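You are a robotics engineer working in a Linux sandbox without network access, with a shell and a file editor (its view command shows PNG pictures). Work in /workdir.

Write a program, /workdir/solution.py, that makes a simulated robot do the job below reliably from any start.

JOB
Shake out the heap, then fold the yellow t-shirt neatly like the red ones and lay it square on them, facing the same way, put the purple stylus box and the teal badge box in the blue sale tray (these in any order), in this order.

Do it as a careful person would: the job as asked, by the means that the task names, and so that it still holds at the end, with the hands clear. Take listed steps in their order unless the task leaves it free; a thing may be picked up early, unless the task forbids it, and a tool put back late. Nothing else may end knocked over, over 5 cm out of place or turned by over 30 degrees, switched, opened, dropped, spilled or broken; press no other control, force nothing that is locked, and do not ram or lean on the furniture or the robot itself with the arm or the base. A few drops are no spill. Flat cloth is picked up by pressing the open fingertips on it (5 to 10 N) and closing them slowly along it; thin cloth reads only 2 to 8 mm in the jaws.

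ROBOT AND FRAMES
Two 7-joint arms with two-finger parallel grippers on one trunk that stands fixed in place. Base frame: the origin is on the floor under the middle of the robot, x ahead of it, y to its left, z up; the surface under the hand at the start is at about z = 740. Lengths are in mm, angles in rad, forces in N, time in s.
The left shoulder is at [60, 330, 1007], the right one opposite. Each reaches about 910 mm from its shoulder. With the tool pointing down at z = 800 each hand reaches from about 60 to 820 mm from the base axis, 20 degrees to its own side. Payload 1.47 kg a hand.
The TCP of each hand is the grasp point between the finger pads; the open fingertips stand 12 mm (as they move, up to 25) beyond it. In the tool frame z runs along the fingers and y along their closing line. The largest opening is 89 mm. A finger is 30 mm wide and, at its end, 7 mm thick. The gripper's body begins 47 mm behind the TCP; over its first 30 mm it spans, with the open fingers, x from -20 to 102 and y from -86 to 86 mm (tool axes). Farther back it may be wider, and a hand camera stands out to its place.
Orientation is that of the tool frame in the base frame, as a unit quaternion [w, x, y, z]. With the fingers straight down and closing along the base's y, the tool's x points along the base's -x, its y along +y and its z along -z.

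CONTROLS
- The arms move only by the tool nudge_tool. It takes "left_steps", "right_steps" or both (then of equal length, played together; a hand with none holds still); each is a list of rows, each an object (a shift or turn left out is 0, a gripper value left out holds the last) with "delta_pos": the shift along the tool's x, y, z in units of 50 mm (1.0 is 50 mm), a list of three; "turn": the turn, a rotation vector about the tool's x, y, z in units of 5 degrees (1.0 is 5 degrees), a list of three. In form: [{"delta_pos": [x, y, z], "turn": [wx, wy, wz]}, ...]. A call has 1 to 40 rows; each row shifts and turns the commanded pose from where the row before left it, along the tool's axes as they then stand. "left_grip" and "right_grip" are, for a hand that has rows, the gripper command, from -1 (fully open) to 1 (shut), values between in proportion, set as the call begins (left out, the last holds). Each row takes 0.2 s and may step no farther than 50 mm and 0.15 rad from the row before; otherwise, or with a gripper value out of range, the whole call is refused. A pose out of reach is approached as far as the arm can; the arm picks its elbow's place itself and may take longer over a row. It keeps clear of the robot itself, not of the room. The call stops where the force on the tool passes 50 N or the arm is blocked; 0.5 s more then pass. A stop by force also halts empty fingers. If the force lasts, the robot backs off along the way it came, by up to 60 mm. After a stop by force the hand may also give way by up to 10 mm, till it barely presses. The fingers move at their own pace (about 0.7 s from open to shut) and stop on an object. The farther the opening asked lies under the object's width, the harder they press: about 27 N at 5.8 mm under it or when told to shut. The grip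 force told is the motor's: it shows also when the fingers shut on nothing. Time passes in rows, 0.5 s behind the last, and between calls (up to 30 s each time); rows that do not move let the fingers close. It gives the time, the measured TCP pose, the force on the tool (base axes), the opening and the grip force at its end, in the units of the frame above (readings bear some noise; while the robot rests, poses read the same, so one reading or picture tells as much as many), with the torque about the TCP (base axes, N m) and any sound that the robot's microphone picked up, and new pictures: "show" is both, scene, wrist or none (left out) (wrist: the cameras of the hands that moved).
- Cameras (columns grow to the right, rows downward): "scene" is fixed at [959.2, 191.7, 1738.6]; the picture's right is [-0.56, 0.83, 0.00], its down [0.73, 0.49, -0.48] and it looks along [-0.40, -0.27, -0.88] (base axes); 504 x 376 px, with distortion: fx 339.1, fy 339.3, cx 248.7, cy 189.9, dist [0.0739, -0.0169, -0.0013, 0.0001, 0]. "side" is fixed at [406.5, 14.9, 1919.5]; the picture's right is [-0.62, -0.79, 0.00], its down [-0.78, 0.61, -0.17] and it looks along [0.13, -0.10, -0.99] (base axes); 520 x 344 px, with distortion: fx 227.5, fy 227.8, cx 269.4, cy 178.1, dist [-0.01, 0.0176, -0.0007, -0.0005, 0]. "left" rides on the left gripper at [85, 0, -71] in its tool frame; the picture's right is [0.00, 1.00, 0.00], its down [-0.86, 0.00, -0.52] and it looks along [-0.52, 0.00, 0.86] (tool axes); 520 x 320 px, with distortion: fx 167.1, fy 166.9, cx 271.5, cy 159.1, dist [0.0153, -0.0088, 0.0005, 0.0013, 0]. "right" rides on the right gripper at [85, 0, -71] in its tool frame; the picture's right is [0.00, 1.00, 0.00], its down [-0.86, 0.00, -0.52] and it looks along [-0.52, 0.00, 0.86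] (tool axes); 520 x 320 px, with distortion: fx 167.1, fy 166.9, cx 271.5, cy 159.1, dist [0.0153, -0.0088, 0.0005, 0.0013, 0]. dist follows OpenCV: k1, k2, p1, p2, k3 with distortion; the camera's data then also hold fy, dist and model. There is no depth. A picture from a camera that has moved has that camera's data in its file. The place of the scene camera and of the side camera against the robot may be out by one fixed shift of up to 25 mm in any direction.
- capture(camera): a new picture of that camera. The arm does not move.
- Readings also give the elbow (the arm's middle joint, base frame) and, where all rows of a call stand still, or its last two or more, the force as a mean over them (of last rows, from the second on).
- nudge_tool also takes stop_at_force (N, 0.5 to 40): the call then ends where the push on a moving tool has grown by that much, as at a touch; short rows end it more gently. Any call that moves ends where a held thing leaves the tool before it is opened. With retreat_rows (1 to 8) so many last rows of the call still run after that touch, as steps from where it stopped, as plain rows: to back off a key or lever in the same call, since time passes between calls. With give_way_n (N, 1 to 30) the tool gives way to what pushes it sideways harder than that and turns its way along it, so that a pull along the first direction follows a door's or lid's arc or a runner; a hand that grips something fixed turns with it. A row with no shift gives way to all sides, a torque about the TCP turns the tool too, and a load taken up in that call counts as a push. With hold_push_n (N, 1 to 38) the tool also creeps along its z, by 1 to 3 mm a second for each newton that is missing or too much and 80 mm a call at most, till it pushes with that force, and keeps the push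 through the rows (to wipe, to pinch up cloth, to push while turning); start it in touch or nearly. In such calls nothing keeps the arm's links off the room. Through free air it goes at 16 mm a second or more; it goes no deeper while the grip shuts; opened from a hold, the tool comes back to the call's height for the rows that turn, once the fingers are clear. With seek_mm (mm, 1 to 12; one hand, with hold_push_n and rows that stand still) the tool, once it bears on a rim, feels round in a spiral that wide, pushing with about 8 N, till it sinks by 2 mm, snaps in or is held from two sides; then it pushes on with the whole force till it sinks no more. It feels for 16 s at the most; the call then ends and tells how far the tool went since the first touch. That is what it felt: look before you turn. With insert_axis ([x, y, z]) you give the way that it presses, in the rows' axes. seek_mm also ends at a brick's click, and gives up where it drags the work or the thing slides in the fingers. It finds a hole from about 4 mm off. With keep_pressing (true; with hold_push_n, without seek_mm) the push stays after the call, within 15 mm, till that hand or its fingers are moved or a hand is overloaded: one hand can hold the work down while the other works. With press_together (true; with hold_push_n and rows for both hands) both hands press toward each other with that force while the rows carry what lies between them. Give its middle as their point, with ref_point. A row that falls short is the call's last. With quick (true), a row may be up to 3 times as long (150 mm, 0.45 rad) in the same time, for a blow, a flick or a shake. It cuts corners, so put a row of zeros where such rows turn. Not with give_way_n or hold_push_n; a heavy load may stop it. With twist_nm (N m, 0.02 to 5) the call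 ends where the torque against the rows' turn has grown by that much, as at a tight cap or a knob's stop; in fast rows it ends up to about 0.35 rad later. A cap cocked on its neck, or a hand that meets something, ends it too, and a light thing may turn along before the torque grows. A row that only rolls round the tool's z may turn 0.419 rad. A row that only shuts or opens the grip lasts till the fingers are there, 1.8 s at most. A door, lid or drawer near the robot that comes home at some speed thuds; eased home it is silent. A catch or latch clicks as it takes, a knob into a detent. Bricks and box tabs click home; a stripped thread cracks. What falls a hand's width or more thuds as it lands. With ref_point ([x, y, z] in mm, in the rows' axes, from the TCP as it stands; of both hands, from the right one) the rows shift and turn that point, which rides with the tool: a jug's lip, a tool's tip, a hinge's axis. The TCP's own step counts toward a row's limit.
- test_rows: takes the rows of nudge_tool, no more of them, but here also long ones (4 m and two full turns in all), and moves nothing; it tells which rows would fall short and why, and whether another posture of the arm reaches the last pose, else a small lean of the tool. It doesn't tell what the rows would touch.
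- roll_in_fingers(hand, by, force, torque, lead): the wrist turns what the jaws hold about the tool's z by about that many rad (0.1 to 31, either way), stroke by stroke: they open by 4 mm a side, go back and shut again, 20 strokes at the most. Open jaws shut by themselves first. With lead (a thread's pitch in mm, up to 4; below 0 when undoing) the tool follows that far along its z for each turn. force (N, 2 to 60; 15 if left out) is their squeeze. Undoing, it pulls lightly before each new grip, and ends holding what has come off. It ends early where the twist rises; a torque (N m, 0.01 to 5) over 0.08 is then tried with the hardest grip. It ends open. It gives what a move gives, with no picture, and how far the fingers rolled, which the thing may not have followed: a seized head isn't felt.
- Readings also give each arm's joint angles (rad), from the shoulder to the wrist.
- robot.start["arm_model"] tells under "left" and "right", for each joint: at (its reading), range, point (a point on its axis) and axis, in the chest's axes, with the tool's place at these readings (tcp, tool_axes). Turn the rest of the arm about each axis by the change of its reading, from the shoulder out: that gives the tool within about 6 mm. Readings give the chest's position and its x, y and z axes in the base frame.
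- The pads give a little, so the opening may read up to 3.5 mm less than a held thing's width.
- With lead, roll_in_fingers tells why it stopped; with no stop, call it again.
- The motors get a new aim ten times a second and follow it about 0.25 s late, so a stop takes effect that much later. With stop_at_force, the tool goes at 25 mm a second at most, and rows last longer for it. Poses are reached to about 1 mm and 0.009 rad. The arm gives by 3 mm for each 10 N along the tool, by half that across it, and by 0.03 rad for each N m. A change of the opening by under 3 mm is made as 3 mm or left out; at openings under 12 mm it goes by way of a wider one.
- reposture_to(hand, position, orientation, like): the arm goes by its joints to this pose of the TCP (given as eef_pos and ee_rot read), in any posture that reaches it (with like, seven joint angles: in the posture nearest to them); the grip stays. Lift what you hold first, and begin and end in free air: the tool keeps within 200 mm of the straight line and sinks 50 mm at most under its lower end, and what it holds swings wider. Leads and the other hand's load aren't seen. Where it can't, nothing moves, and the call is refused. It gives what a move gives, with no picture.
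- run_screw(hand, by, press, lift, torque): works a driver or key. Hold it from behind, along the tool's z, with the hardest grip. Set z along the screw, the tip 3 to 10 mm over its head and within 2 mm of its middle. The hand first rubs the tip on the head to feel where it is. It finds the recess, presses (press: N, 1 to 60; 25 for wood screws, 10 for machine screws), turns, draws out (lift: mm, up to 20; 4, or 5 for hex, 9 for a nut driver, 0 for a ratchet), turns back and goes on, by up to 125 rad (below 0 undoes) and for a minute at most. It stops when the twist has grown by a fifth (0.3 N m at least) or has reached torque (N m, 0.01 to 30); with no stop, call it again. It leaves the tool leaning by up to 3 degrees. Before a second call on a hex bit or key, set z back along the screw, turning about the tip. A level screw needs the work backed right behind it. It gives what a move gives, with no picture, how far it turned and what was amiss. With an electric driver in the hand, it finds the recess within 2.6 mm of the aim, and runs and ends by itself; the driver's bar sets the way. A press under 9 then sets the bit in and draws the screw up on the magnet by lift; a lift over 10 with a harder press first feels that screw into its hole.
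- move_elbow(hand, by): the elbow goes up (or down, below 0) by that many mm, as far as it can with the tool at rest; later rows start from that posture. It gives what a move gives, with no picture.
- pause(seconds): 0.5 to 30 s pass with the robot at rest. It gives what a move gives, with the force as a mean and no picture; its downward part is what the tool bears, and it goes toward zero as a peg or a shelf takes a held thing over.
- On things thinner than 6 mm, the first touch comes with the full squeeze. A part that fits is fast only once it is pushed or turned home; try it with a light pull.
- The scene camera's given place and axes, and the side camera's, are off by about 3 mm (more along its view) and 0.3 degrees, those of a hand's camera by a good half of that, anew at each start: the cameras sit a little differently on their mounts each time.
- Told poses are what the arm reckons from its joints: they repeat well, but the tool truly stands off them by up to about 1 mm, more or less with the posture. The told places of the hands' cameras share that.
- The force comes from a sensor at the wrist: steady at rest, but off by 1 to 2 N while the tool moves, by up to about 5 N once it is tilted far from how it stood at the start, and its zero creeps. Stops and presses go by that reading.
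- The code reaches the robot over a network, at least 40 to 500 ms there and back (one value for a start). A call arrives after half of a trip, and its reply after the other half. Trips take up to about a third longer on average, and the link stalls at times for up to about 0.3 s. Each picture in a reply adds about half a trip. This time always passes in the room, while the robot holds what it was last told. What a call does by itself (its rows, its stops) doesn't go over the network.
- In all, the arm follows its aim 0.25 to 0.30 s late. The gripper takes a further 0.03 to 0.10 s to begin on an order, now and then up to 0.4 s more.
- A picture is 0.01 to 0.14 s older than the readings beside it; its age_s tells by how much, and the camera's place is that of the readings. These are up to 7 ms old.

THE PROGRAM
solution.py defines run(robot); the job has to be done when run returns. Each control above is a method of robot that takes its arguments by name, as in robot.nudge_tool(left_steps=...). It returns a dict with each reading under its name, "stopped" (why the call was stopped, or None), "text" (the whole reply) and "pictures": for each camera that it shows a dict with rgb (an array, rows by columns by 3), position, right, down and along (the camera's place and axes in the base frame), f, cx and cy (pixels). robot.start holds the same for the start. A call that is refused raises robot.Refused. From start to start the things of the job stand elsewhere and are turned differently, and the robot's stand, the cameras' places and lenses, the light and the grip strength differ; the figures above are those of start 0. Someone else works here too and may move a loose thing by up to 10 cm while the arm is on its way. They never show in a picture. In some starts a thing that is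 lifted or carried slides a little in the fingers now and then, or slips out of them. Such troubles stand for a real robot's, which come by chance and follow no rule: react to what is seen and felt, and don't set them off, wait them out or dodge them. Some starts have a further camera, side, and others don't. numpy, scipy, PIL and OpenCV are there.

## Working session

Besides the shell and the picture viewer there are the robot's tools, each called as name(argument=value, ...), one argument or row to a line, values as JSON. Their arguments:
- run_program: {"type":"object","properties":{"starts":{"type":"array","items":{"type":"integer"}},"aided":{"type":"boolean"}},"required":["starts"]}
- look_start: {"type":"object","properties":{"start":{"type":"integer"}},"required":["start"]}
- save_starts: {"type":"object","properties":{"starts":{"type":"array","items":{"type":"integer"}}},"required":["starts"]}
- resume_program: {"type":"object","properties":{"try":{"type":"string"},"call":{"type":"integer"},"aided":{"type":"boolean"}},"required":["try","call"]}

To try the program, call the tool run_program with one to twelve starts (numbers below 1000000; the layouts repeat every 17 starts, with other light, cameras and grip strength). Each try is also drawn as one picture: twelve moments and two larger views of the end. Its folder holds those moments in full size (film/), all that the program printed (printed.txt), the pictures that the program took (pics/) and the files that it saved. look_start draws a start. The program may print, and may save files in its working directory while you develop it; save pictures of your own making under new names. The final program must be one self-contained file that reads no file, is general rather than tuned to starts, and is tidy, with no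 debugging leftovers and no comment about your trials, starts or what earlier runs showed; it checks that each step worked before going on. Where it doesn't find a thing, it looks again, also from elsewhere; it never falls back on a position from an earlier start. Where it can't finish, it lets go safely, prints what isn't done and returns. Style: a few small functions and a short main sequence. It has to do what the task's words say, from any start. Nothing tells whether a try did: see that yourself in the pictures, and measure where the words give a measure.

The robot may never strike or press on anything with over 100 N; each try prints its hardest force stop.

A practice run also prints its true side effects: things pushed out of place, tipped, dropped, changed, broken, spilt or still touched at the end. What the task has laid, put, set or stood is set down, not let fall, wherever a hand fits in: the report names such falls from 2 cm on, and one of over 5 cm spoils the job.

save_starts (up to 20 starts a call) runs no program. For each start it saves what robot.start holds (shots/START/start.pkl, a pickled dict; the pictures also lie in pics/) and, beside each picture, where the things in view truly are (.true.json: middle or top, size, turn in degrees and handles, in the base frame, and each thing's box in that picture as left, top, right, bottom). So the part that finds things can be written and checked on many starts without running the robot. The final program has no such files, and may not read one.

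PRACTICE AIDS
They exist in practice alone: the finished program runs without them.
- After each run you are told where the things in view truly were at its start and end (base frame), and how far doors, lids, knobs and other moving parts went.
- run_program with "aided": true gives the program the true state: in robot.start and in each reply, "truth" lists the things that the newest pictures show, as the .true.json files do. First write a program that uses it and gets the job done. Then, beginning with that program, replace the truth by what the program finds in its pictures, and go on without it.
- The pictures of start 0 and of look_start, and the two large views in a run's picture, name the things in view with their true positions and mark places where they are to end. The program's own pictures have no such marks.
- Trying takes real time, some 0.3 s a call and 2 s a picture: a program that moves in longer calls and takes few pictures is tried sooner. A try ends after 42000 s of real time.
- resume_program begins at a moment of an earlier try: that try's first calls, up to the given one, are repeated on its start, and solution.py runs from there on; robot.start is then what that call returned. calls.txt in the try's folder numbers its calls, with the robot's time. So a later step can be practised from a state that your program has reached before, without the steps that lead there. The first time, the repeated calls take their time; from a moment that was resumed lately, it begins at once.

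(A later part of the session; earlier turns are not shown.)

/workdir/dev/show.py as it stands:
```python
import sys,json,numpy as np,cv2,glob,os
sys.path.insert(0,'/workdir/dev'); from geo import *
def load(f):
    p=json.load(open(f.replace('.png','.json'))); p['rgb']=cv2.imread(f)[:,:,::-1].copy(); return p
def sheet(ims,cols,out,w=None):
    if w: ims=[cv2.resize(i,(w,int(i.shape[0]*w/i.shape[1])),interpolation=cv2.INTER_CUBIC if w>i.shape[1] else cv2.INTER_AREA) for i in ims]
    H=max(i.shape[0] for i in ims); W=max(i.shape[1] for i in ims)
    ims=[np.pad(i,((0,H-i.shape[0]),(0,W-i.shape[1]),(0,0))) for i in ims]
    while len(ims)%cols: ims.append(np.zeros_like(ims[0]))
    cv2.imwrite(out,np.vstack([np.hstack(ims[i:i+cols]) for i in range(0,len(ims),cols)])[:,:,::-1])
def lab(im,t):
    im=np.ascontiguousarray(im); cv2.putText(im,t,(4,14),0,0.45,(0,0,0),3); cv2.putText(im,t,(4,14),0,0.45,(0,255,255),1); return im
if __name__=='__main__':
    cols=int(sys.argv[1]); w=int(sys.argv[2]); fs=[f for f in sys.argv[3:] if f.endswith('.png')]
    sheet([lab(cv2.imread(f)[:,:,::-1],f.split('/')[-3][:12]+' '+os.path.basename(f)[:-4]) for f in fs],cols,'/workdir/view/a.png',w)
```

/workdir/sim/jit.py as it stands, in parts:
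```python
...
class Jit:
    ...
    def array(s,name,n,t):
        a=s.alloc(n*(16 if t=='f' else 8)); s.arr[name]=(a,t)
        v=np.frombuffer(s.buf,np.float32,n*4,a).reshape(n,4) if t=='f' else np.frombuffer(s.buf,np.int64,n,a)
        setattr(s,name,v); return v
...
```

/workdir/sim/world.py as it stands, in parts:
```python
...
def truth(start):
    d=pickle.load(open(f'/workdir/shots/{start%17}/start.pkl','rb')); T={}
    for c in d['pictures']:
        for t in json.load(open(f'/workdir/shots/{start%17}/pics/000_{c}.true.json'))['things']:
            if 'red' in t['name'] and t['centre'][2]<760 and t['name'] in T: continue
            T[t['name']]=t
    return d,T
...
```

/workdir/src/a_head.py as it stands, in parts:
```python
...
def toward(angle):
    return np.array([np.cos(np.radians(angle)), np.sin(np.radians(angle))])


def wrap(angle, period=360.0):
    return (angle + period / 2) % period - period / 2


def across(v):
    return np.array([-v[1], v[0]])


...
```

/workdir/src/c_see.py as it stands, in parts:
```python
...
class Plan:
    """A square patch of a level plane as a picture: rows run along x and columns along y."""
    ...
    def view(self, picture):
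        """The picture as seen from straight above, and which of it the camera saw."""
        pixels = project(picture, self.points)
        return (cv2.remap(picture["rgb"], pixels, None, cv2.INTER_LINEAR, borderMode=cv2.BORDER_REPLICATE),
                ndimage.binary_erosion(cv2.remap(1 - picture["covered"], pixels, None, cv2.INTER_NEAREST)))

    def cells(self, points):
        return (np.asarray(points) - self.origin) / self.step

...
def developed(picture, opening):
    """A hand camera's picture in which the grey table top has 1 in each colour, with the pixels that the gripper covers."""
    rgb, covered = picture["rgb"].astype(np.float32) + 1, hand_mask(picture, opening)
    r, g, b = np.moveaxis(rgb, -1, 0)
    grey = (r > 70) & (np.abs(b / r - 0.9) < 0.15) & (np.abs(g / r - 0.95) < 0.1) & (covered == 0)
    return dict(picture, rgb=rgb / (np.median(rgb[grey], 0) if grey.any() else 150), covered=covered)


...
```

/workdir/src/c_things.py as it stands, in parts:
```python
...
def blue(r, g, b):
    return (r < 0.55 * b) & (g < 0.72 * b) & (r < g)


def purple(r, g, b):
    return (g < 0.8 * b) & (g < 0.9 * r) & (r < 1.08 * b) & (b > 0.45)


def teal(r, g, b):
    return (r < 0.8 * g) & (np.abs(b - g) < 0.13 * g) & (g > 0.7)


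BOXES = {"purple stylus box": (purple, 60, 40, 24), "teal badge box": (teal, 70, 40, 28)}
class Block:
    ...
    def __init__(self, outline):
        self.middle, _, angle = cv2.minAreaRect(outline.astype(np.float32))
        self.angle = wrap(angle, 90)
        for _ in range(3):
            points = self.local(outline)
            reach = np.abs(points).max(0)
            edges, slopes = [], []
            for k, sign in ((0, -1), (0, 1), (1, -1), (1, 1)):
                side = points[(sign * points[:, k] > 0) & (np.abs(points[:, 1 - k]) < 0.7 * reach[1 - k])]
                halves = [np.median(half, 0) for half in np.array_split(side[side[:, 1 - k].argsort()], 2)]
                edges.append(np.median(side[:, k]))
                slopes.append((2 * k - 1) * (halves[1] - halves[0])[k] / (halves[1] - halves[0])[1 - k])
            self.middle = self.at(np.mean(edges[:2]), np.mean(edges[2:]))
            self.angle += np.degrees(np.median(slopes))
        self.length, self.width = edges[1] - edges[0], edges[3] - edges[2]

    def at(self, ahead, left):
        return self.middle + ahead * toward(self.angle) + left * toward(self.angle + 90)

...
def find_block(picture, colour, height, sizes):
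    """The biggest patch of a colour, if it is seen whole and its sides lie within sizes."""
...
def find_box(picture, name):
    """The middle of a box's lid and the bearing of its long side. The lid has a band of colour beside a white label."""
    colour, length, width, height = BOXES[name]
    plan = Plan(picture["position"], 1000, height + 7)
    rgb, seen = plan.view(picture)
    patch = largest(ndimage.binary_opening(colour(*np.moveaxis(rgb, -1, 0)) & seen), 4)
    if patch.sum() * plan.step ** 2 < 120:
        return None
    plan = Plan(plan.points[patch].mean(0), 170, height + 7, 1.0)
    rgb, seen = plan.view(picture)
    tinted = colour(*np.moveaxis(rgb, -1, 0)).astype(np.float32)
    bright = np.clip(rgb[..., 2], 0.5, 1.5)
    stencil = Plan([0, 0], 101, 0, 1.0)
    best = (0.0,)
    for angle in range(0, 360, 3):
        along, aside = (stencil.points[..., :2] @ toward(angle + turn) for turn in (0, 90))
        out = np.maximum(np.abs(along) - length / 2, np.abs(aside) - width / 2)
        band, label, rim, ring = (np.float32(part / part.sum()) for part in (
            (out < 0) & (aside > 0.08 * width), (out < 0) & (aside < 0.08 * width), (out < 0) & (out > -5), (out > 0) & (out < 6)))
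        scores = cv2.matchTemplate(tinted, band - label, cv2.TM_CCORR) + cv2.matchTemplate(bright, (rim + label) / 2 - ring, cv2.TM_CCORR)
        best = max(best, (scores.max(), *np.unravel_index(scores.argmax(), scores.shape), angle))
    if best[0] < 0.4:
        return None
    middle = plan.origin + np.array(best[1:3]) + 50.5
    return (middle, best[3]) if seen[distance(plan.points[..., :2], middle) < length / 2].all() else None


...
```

View /workdir/view/a.png

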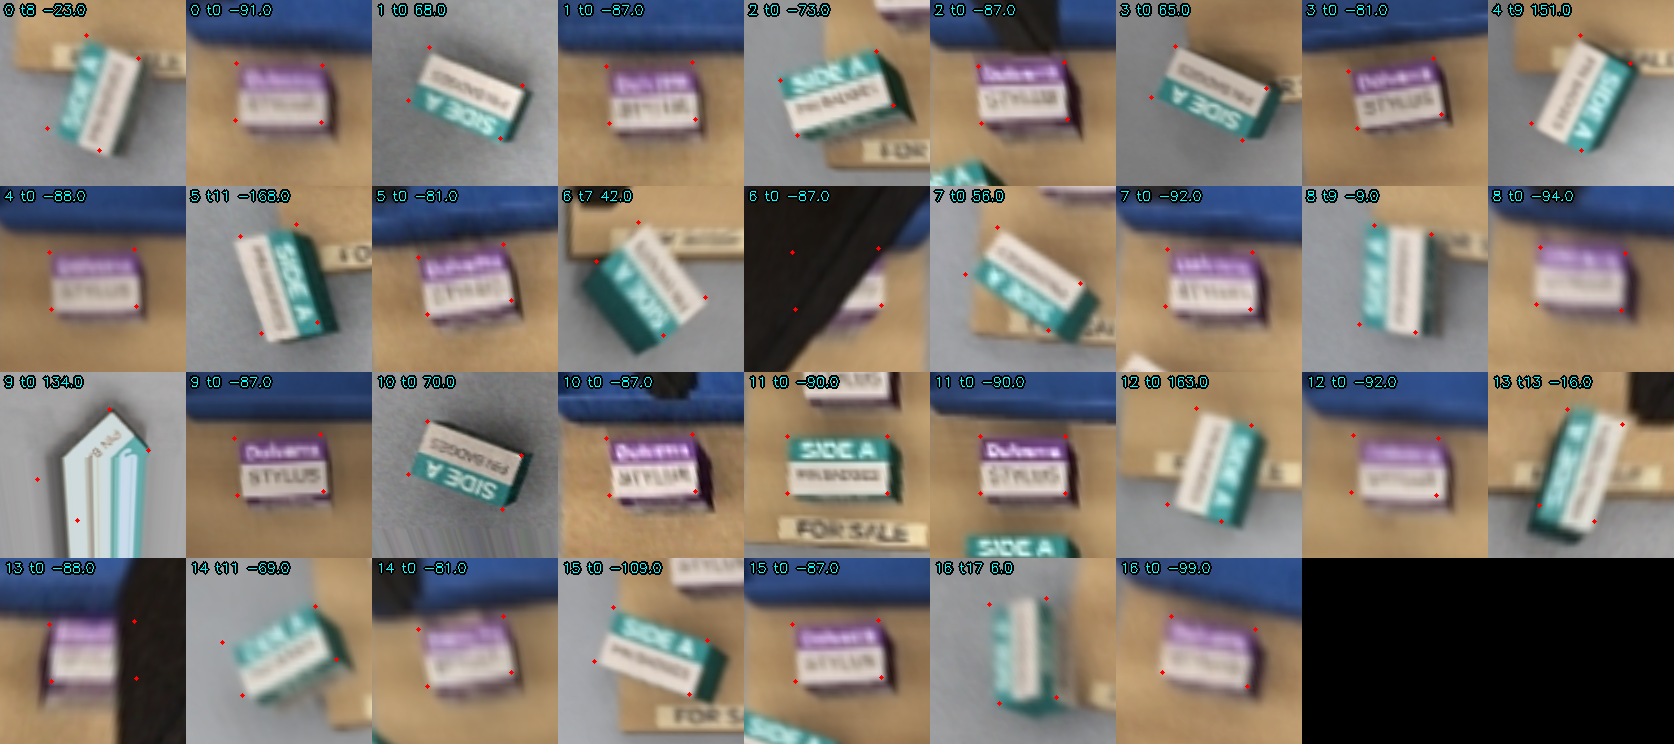

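```bash
cd /workdir; ls runs/008_start11/pics/*.png runs/008_start5/pics/*.png | tr '\n' ' '; python3 dev/show.py 4 480 $(ls runs/008_start11/pics/*.png | grep -v 000_) $(ls runs/008_start5/pics/*.png | grep -v 000_)
```

```text
runs/008_start11/pics/000_left.png runs/008_start11/pics/000_right.png runs/008_start11/pics/000_scene.png runs/008_start11/pics/000_side.png runs/008_start11/pics/004_right.png runs/008_start11/pics/005_right.png runs/008_start11/pics/006_right.png runs/008_start11/pics/008_right.png runs/008_start11/pics/009_right.png runs/008_start11/pics/010_left.png runs/008_start11/pics/012_left.png runs/008_start11/pics/013_left.png runs/008_start11/pics/018_left.png runs/008_start11/pics/019_left.png runs/008_start11/pics/020_left.png runs/008_start11/pics/022_left.png runs/008_start11/pics/031_left.png runs/008_start11/pics/032_left.png runs/008_start5/pics/000_left.png runs/008_start5/pics/000_right.png runs/008_start5/pics/000_scene.png runs/008_start5/pics/000_side.png runs/008_start5/pics/004_right.png runs/008_start5/pics/005_right.png runs/008_start5/pics/006_left.png runs/008_start5/pics/007_left.png runs/008_start5/pics/009_left.png runs/008_start5/pics/018_left.png runs/008_start5/pics/019_left.png runs/008_start5/pics/021_left.png runs/008_start5/pics/022_left.png runs/008_start5/pics/023_left.png runs/008_start5/pics/024_left.png 
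```

View /workdir/view/a.png

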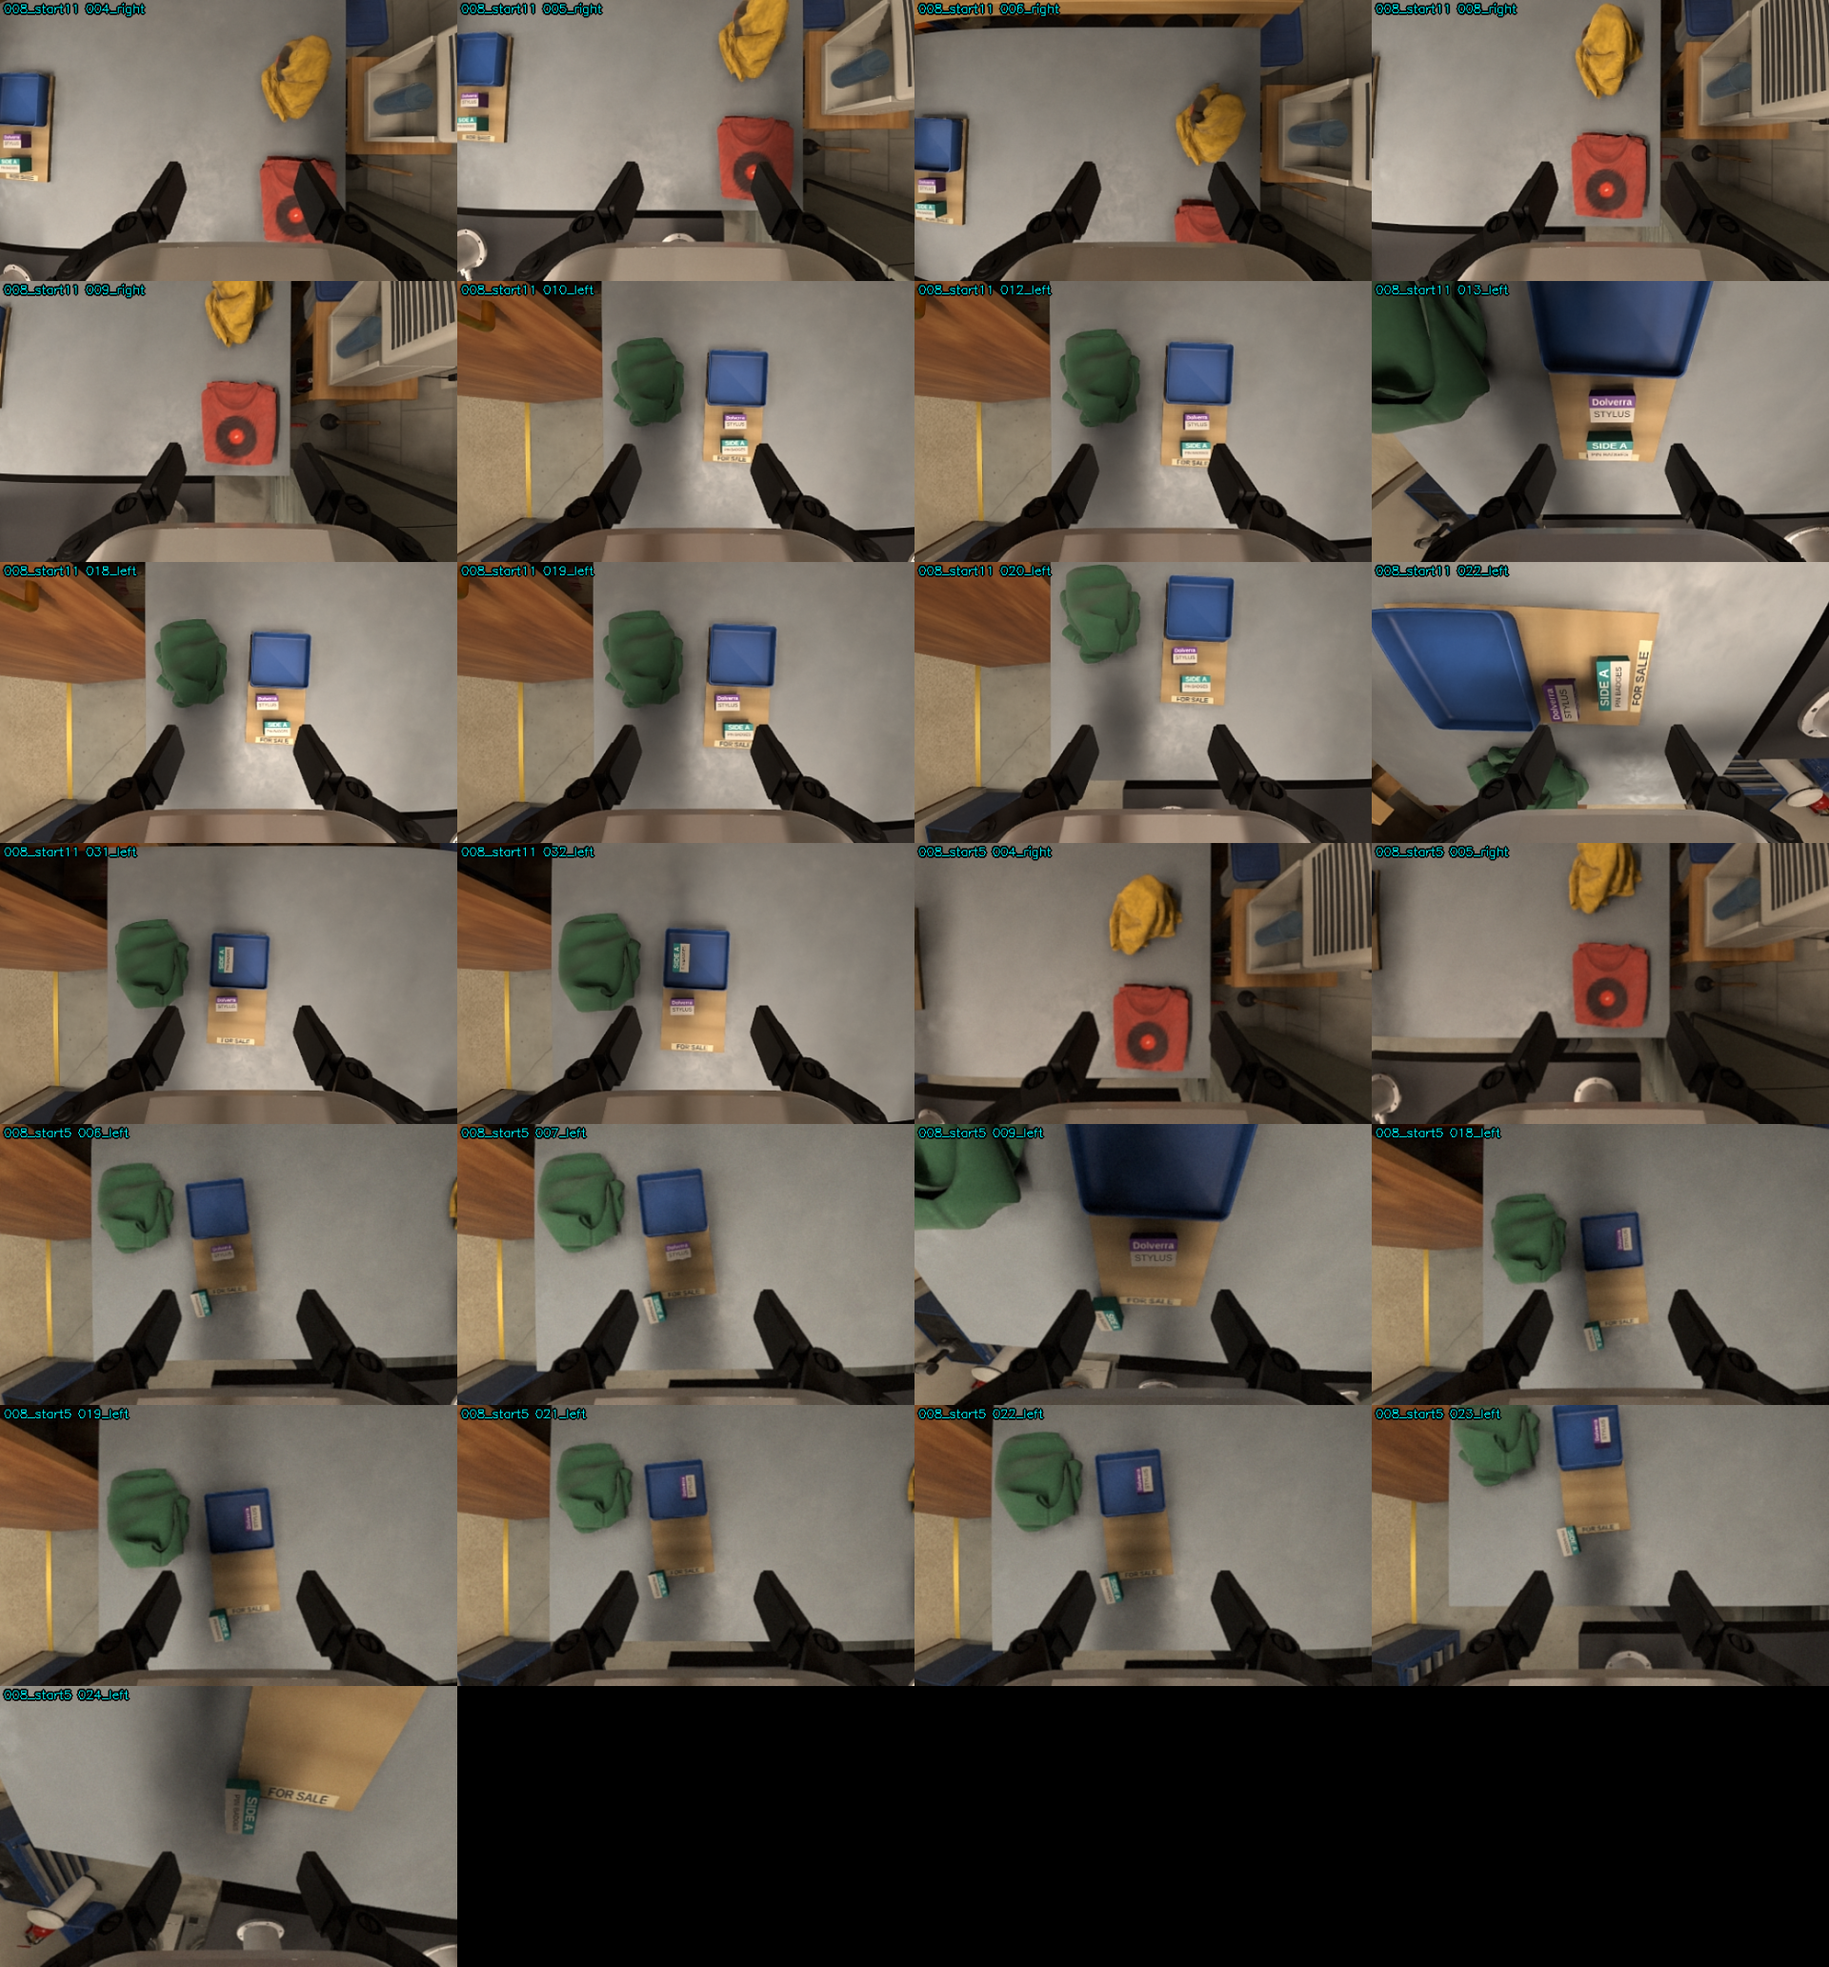

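```bash
cd /workdir; python3 - <<'E'
s=open('src/c_things.py').read()
s=s.replace("& (r < 1.08 * b) & (b > 0.45)","& (r < 1.08 * b) & (b > 0.3)").replace("(r < 0.8 * g) & (np.abs(b - g) < 0.13 * g) & (g > 0.7)","(r < 0.8 * g) & (np.abs(b - g) < 0.13 * g) & (g > 0.35)")
s=s.replace('''    bright = np.clip(rgb[..., 2], 0.5, 1.5)
''','''    bright = np.log(np.maximum(rgb[..., 2], 0.3))
''')
open('src/c_things.py','w').write(s)
E
cat > dev/v4.py <<'E'
import sys; sys.path[:0]=['/workdir/dev','/workdir/sim']; from rec import *
ims=[]
for d in sorted(glob.glob('/workdir/runs/008*')):
    k=int(d.split('start')[1]); _,T=truth(k)
    for f in sorted(glob.glob(d+'/pics/*left.png'))[1:]:
        p=developed(load(f),89); out=[]
        for n in BOXES:
            r=find_box(p,n); out.append(None if r is None else (np.round(r[0]).tolist(),int(wrap(r[1],180))))
        b=find_block(p,blue,37,(120,200))
        print(k,f[-12:-9],round(p['position'][2]-740),out,b and (b.middle.round().tolist(),round(b.angle),round(b.length),round(b.width)))
    print('   truth',[(T[n]['centre'][:2],wrap(T[n]['yaw'],180)) for n in BOXES],T['sale tray'])
    p=developed(load(sorted(glob.glob(d+'/pics/*right.png'))[-1]),89); b=find_block(p,red,41,(170,290)); t=T['folded red t-shirt']
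    pl=Plan(t['centre'],330,41,0.7); im=np.clip(pl.view(p)[0]*170,0,255).astype(np.uint8); px=lambda q:pl.cells(q)[...,::-1].astype(np.int32)
    C=[(1,1),(1,-1),(-1,-1),(-1,1)]; e=toward(t['yaw'])
    cv2.polylines(im,[px(np.array([b.at(i*b.length/2,j*b.width/2) for i,j in C]))],1,(0,0,255)); cv2.polylines(im,[px(np.array([t['centre'][:2]+i*107.5*e+j*122*across(e) for i,j in C]))],1,(0,255,0)); ims.append(im[::-1,::-1])
sheet(ims,4,'/workdir/view/a.png')
E
python3 dev/v4.py
```

```text
0 068 440 [([560.0, 263.0], -90), ([414.0, 281.0], -24)] ([678.0, 257.0], -4, 146, 156)
0 069 400 [([560.0, 263.0], -90), None] ([677.0, 257.0], -4, 147, 157)
0 070 205 [([557.0, 263.0], -90), ([411.0, 281.0], -27)] None
0 080 440 [([678.0, 224.0], -3), ([413.0, 281.0], -24)] ([676.0, 263.0], -1, 130, 139)
0 081 401 [([678.0, 224.0], -3), ([413.0, 281.0], -24)] ([675.0, 261.0], -3, 130, 143)
0 083 441 [([679.0, 222.0], -3), ([414.0, 281.0], -24)] ([678.0, 257.0], -4, 146, 155)
0 084 400 [([680.0, 222.0], -3), None] ([677.0, 257.0], -4, 147, 157)
0 085 401 [([682.0, 223.0], -3), ([413.0, 281.0], -24)] None
0 087 208 [None, ([413.0, 280.0], -21)] None
0 097 439 [([678.0, 224.0], -3), ([687.0, 294.0], -3)] None
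0 098 441 [([680.0, 222.0], -3), ([688.0, 291.0], -3)] None
0 099 440 [([682.0, 222.0], -3), ([690.0, 291.0], -3)] ([674.0, 258.0], -4, 152, 155)
0 101 400 [([679.0, 224.0], -3), ([687.0, 293.0], -3)] ([680.0, 255.0], -3, 142, 153)
0 102 401 [([681.0, 222.0], -3), ([688.0, 291.0], -3)] ([678.0, 257.0], -4, 147, 156)
   truth [([556.0, 262.0], 89.0), ([413.0, 279.0], -23.0)] {'name': 'sale tray', 'top': [676.0, 254.0, 753.0], 'size': [154.0, 144.0], 'yaw': -94.0}
11 010 440 [([518.0, 273.0], -90), ([448.0, 276.0], -90)] ([637.0, 269.0], -2, 144, 156)
11 012 399 [([518.0, 272.0], -90), None] ([637.0, 269.0], -3, 145, 156)
11 013 205 [([516.0, 272.0], -90), ([446.0, 275.0], -90)] None
11 018 440 [([521.0, 303.0], -90), ([448.0, 276.0], -90)] ([637.0, 269.0], -2, 144, 156)
11 019 400 [([521.0, 303.0], -90), None] ([637.0, 269.0], -3, 145, 157)
11 020 399 [([520.0, 303.0], -90), ([447.0, 277.0], -90)] ([632.0, 269.0], -3, 153, 157)
11 022 206 [None, ([445.0, 274.0], -90)] None
11 031 439 [([520.0, 303.0], -90), ([642.0, 305.0], -3)] ([638.0, 267.0], -2, 142, 153)
11 032 400 [([519.0, 302.0], -90), ([642.0, 305.0], -3)] ([638.0, 267.0], -2, 143, 154)
   truth [([513.0, 270.0], -90.0), ([443.0, 274.0], -90.0)] {'name': 'sale tray', 'top': [633.0, 264.0, 753.0], 'size': [154.0, 144.0], 'yaw': -93.0}
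16 007 441 [([552.0, 471.0], 81), None] ([668.0, 448.0], -12, 143, 151)
16 009 400 [([552.0, 471.0], 81), None] ([668.0, 447.0], -12, 144, 152)
16 010 206 [([550.0, 471.0], 81), None] None
16 019 439 [([662.0, 418.0], -12), None] ([669.0, 447.0], -12, 140, 150)
16 020 400 [([663.0, 418.0], -12), None] ([671.0, 454.0], -16, 138, 138)
16 022 440 [([663.0, 420.0], -12), None] ([667.0, 448.0], -12, 142, 150)
16 023 400 [([664.0, 419.0], -12), None] ([668.0, 448.0], -12, 143, 152)
16 024 400 [([665.0, 420.0], -12), ([476.0, 586.0], 3)] None
16 025 206 [None, ([476.0, 584.0], 6)] None
16 035 440 [([663.0, 419.0], -12), ([676.0, 484.0], -12)] None
16 036 440 [([664.0, 420.0], -12), ([676.0, 485.0], -12)] ([668.0, 448.0], -12, 143, 150)
16 037 400 [([664.0, 419.0], -12), ([676.0, 484.0], -12)] None
16 038 400 [([664.0, 420.0], -12), ([677.0, 485.0], -12)] ([668.0, 448.0], -12, 144, 151)
   truth [([552.0, 472.0], 81.0), ([475.0, 581.0], 6.0)] {'name': 'sale tray', 'top': [669.0, 448.0, 753.0], 'size': [154.0, 144.0], 'yaw': -102.0}
5 006 440 [([553.0, 425.0], -81), None] ([673.0, 437.0], 6, 148, 155)
5 007 400 [([554.0, 424.0], -81), None] ([673.0, 437.0], 6, 149, 156)
5 009 206 [([552.0, 422.0], -81), None] None
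5 018 438 [([681.0, 403.0], 6), ([406.0, 484.0], 15)] ([674.0, 436.0], 6, 144, 155)
5 019 400 [([682.0, 404.0], 6), ([405.0, 483.0], 15)] ([674.0, 437.0], 6, 144, 155)
5 021 439 [([682.0, 405.0], 6), None] ([672.0, 438.0], 6, 148, 154)
5 022 400 [([684.0, 405.0], 6), None] ([673.0, 437.0], 6, 150, 156)
5 023 399 [([687.0, 404.0], 6), ([409.0, 484.0], 15)] None
5 024 205 [None, ([407.0, 482.0], 12)] None
   truth [([551.0, 422.0], -81.0), ([410.0, 482.0], 12.0)] {'name': 'sale tray', 'top': [670.0, 434.0, 753.0], 'size': [154.0, 144.0], 'yaw': -84.0}
```

View /workdir/view/a.png

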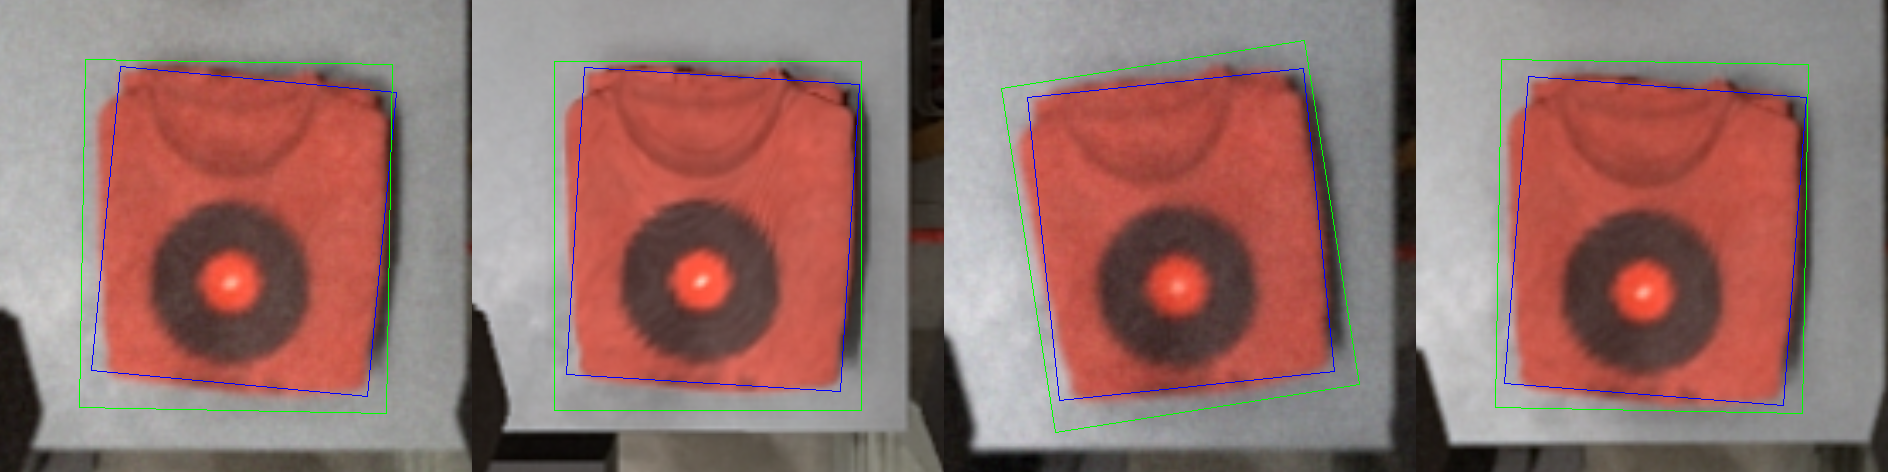

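```bash
cd /workdir; python3 - <<'E'
s=open('src/c_things.py').read()
s=s.replace("self.angle += np.degrees(np.median(slopes))","self.angle += np.degrees(np.mean(slopes[2:]))")
s=s.replace("(r < 0.55 * b) & (g < 0.72 * b) & (r < g)","(r < 0.72 * b) & (g < 0.82 * b) & (r < g)")
open('src/c_things.py','w').write(s)
E
cat > dev/v5.py <<'E'
import sys; sys.path[:0]=['/workdir/dev','/workdir/sim']; from rec import *
ims=[]
for k,n in ((0,'080'),(0,'081'),(0,'085'),(0,'097'),(0,'098'),(0,'099'),(16,'020'),(16,'024'),(16,'035'),(16,'037'),(5,'019'),(5,'023')):
    p=developed(load(f'/workdir/runs/008_start{k}/pics/{n}_left.png'),89); b=find_block(p,blue,37,(120,200)); print(k,n,b and (b.middle.round(),round(b.angle,1),b.length,b.width))
    im=np.clip(p['rgb']*150,0,255).astype(np.uint8); m=blue(*np.moveaxis(p['rgb'],-1,0)); im[m]=(0,255,0); im[p['covered']>0]//=2; ims.append(im)
sheet(ims,4,'/workdir/view/a.png',440)
E
python3 dev/v5.py; python3 dev/v4.py | grep -c None
```

```text
0 080 (array([680., 256.]), np.float64(-3.9), np.float64(145.52480640040397), np.float64(156.727470488098))
0 081 (array([680., 256.]), np.float64(-3.5), np.float64(145.46231403468644), np.float64(157.43988798833624))
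0 085 None
0 097 (array([681., 256.]), np.float64(-4.1), np.float64(145.29168323600084), np.float64(157.1166654829235))
0 098 (array([678., 257.]), np.float64(-4.1), np.float64(150.1130254434204), np.float64(159.79430320745865))
0 099 (array([675., 258.]), np.float64(-3.6), np.float64(155.87501200901252), np.float64(159.19452393175212))
16 020 (array([671., 447.]), np.float64(-12.0), np.float64(143.86289093201822), np.float64(155.29499227782543))
16 024 None
16 035 (array([671., 447.]), np.float64(-12.0), np.float64(143.21565423449073), np.float64(154.02358178498568))
16 037 (array([671., 448.]), np.float64(-11.9), np.float64(143.5893052880687), np.float64(155.2804000412229))
5 019 (array([674., 437.]), np.float64(5.9), np.float64(147.31767301410724), np.float64(159.219061571241))
5 023 None
25
```

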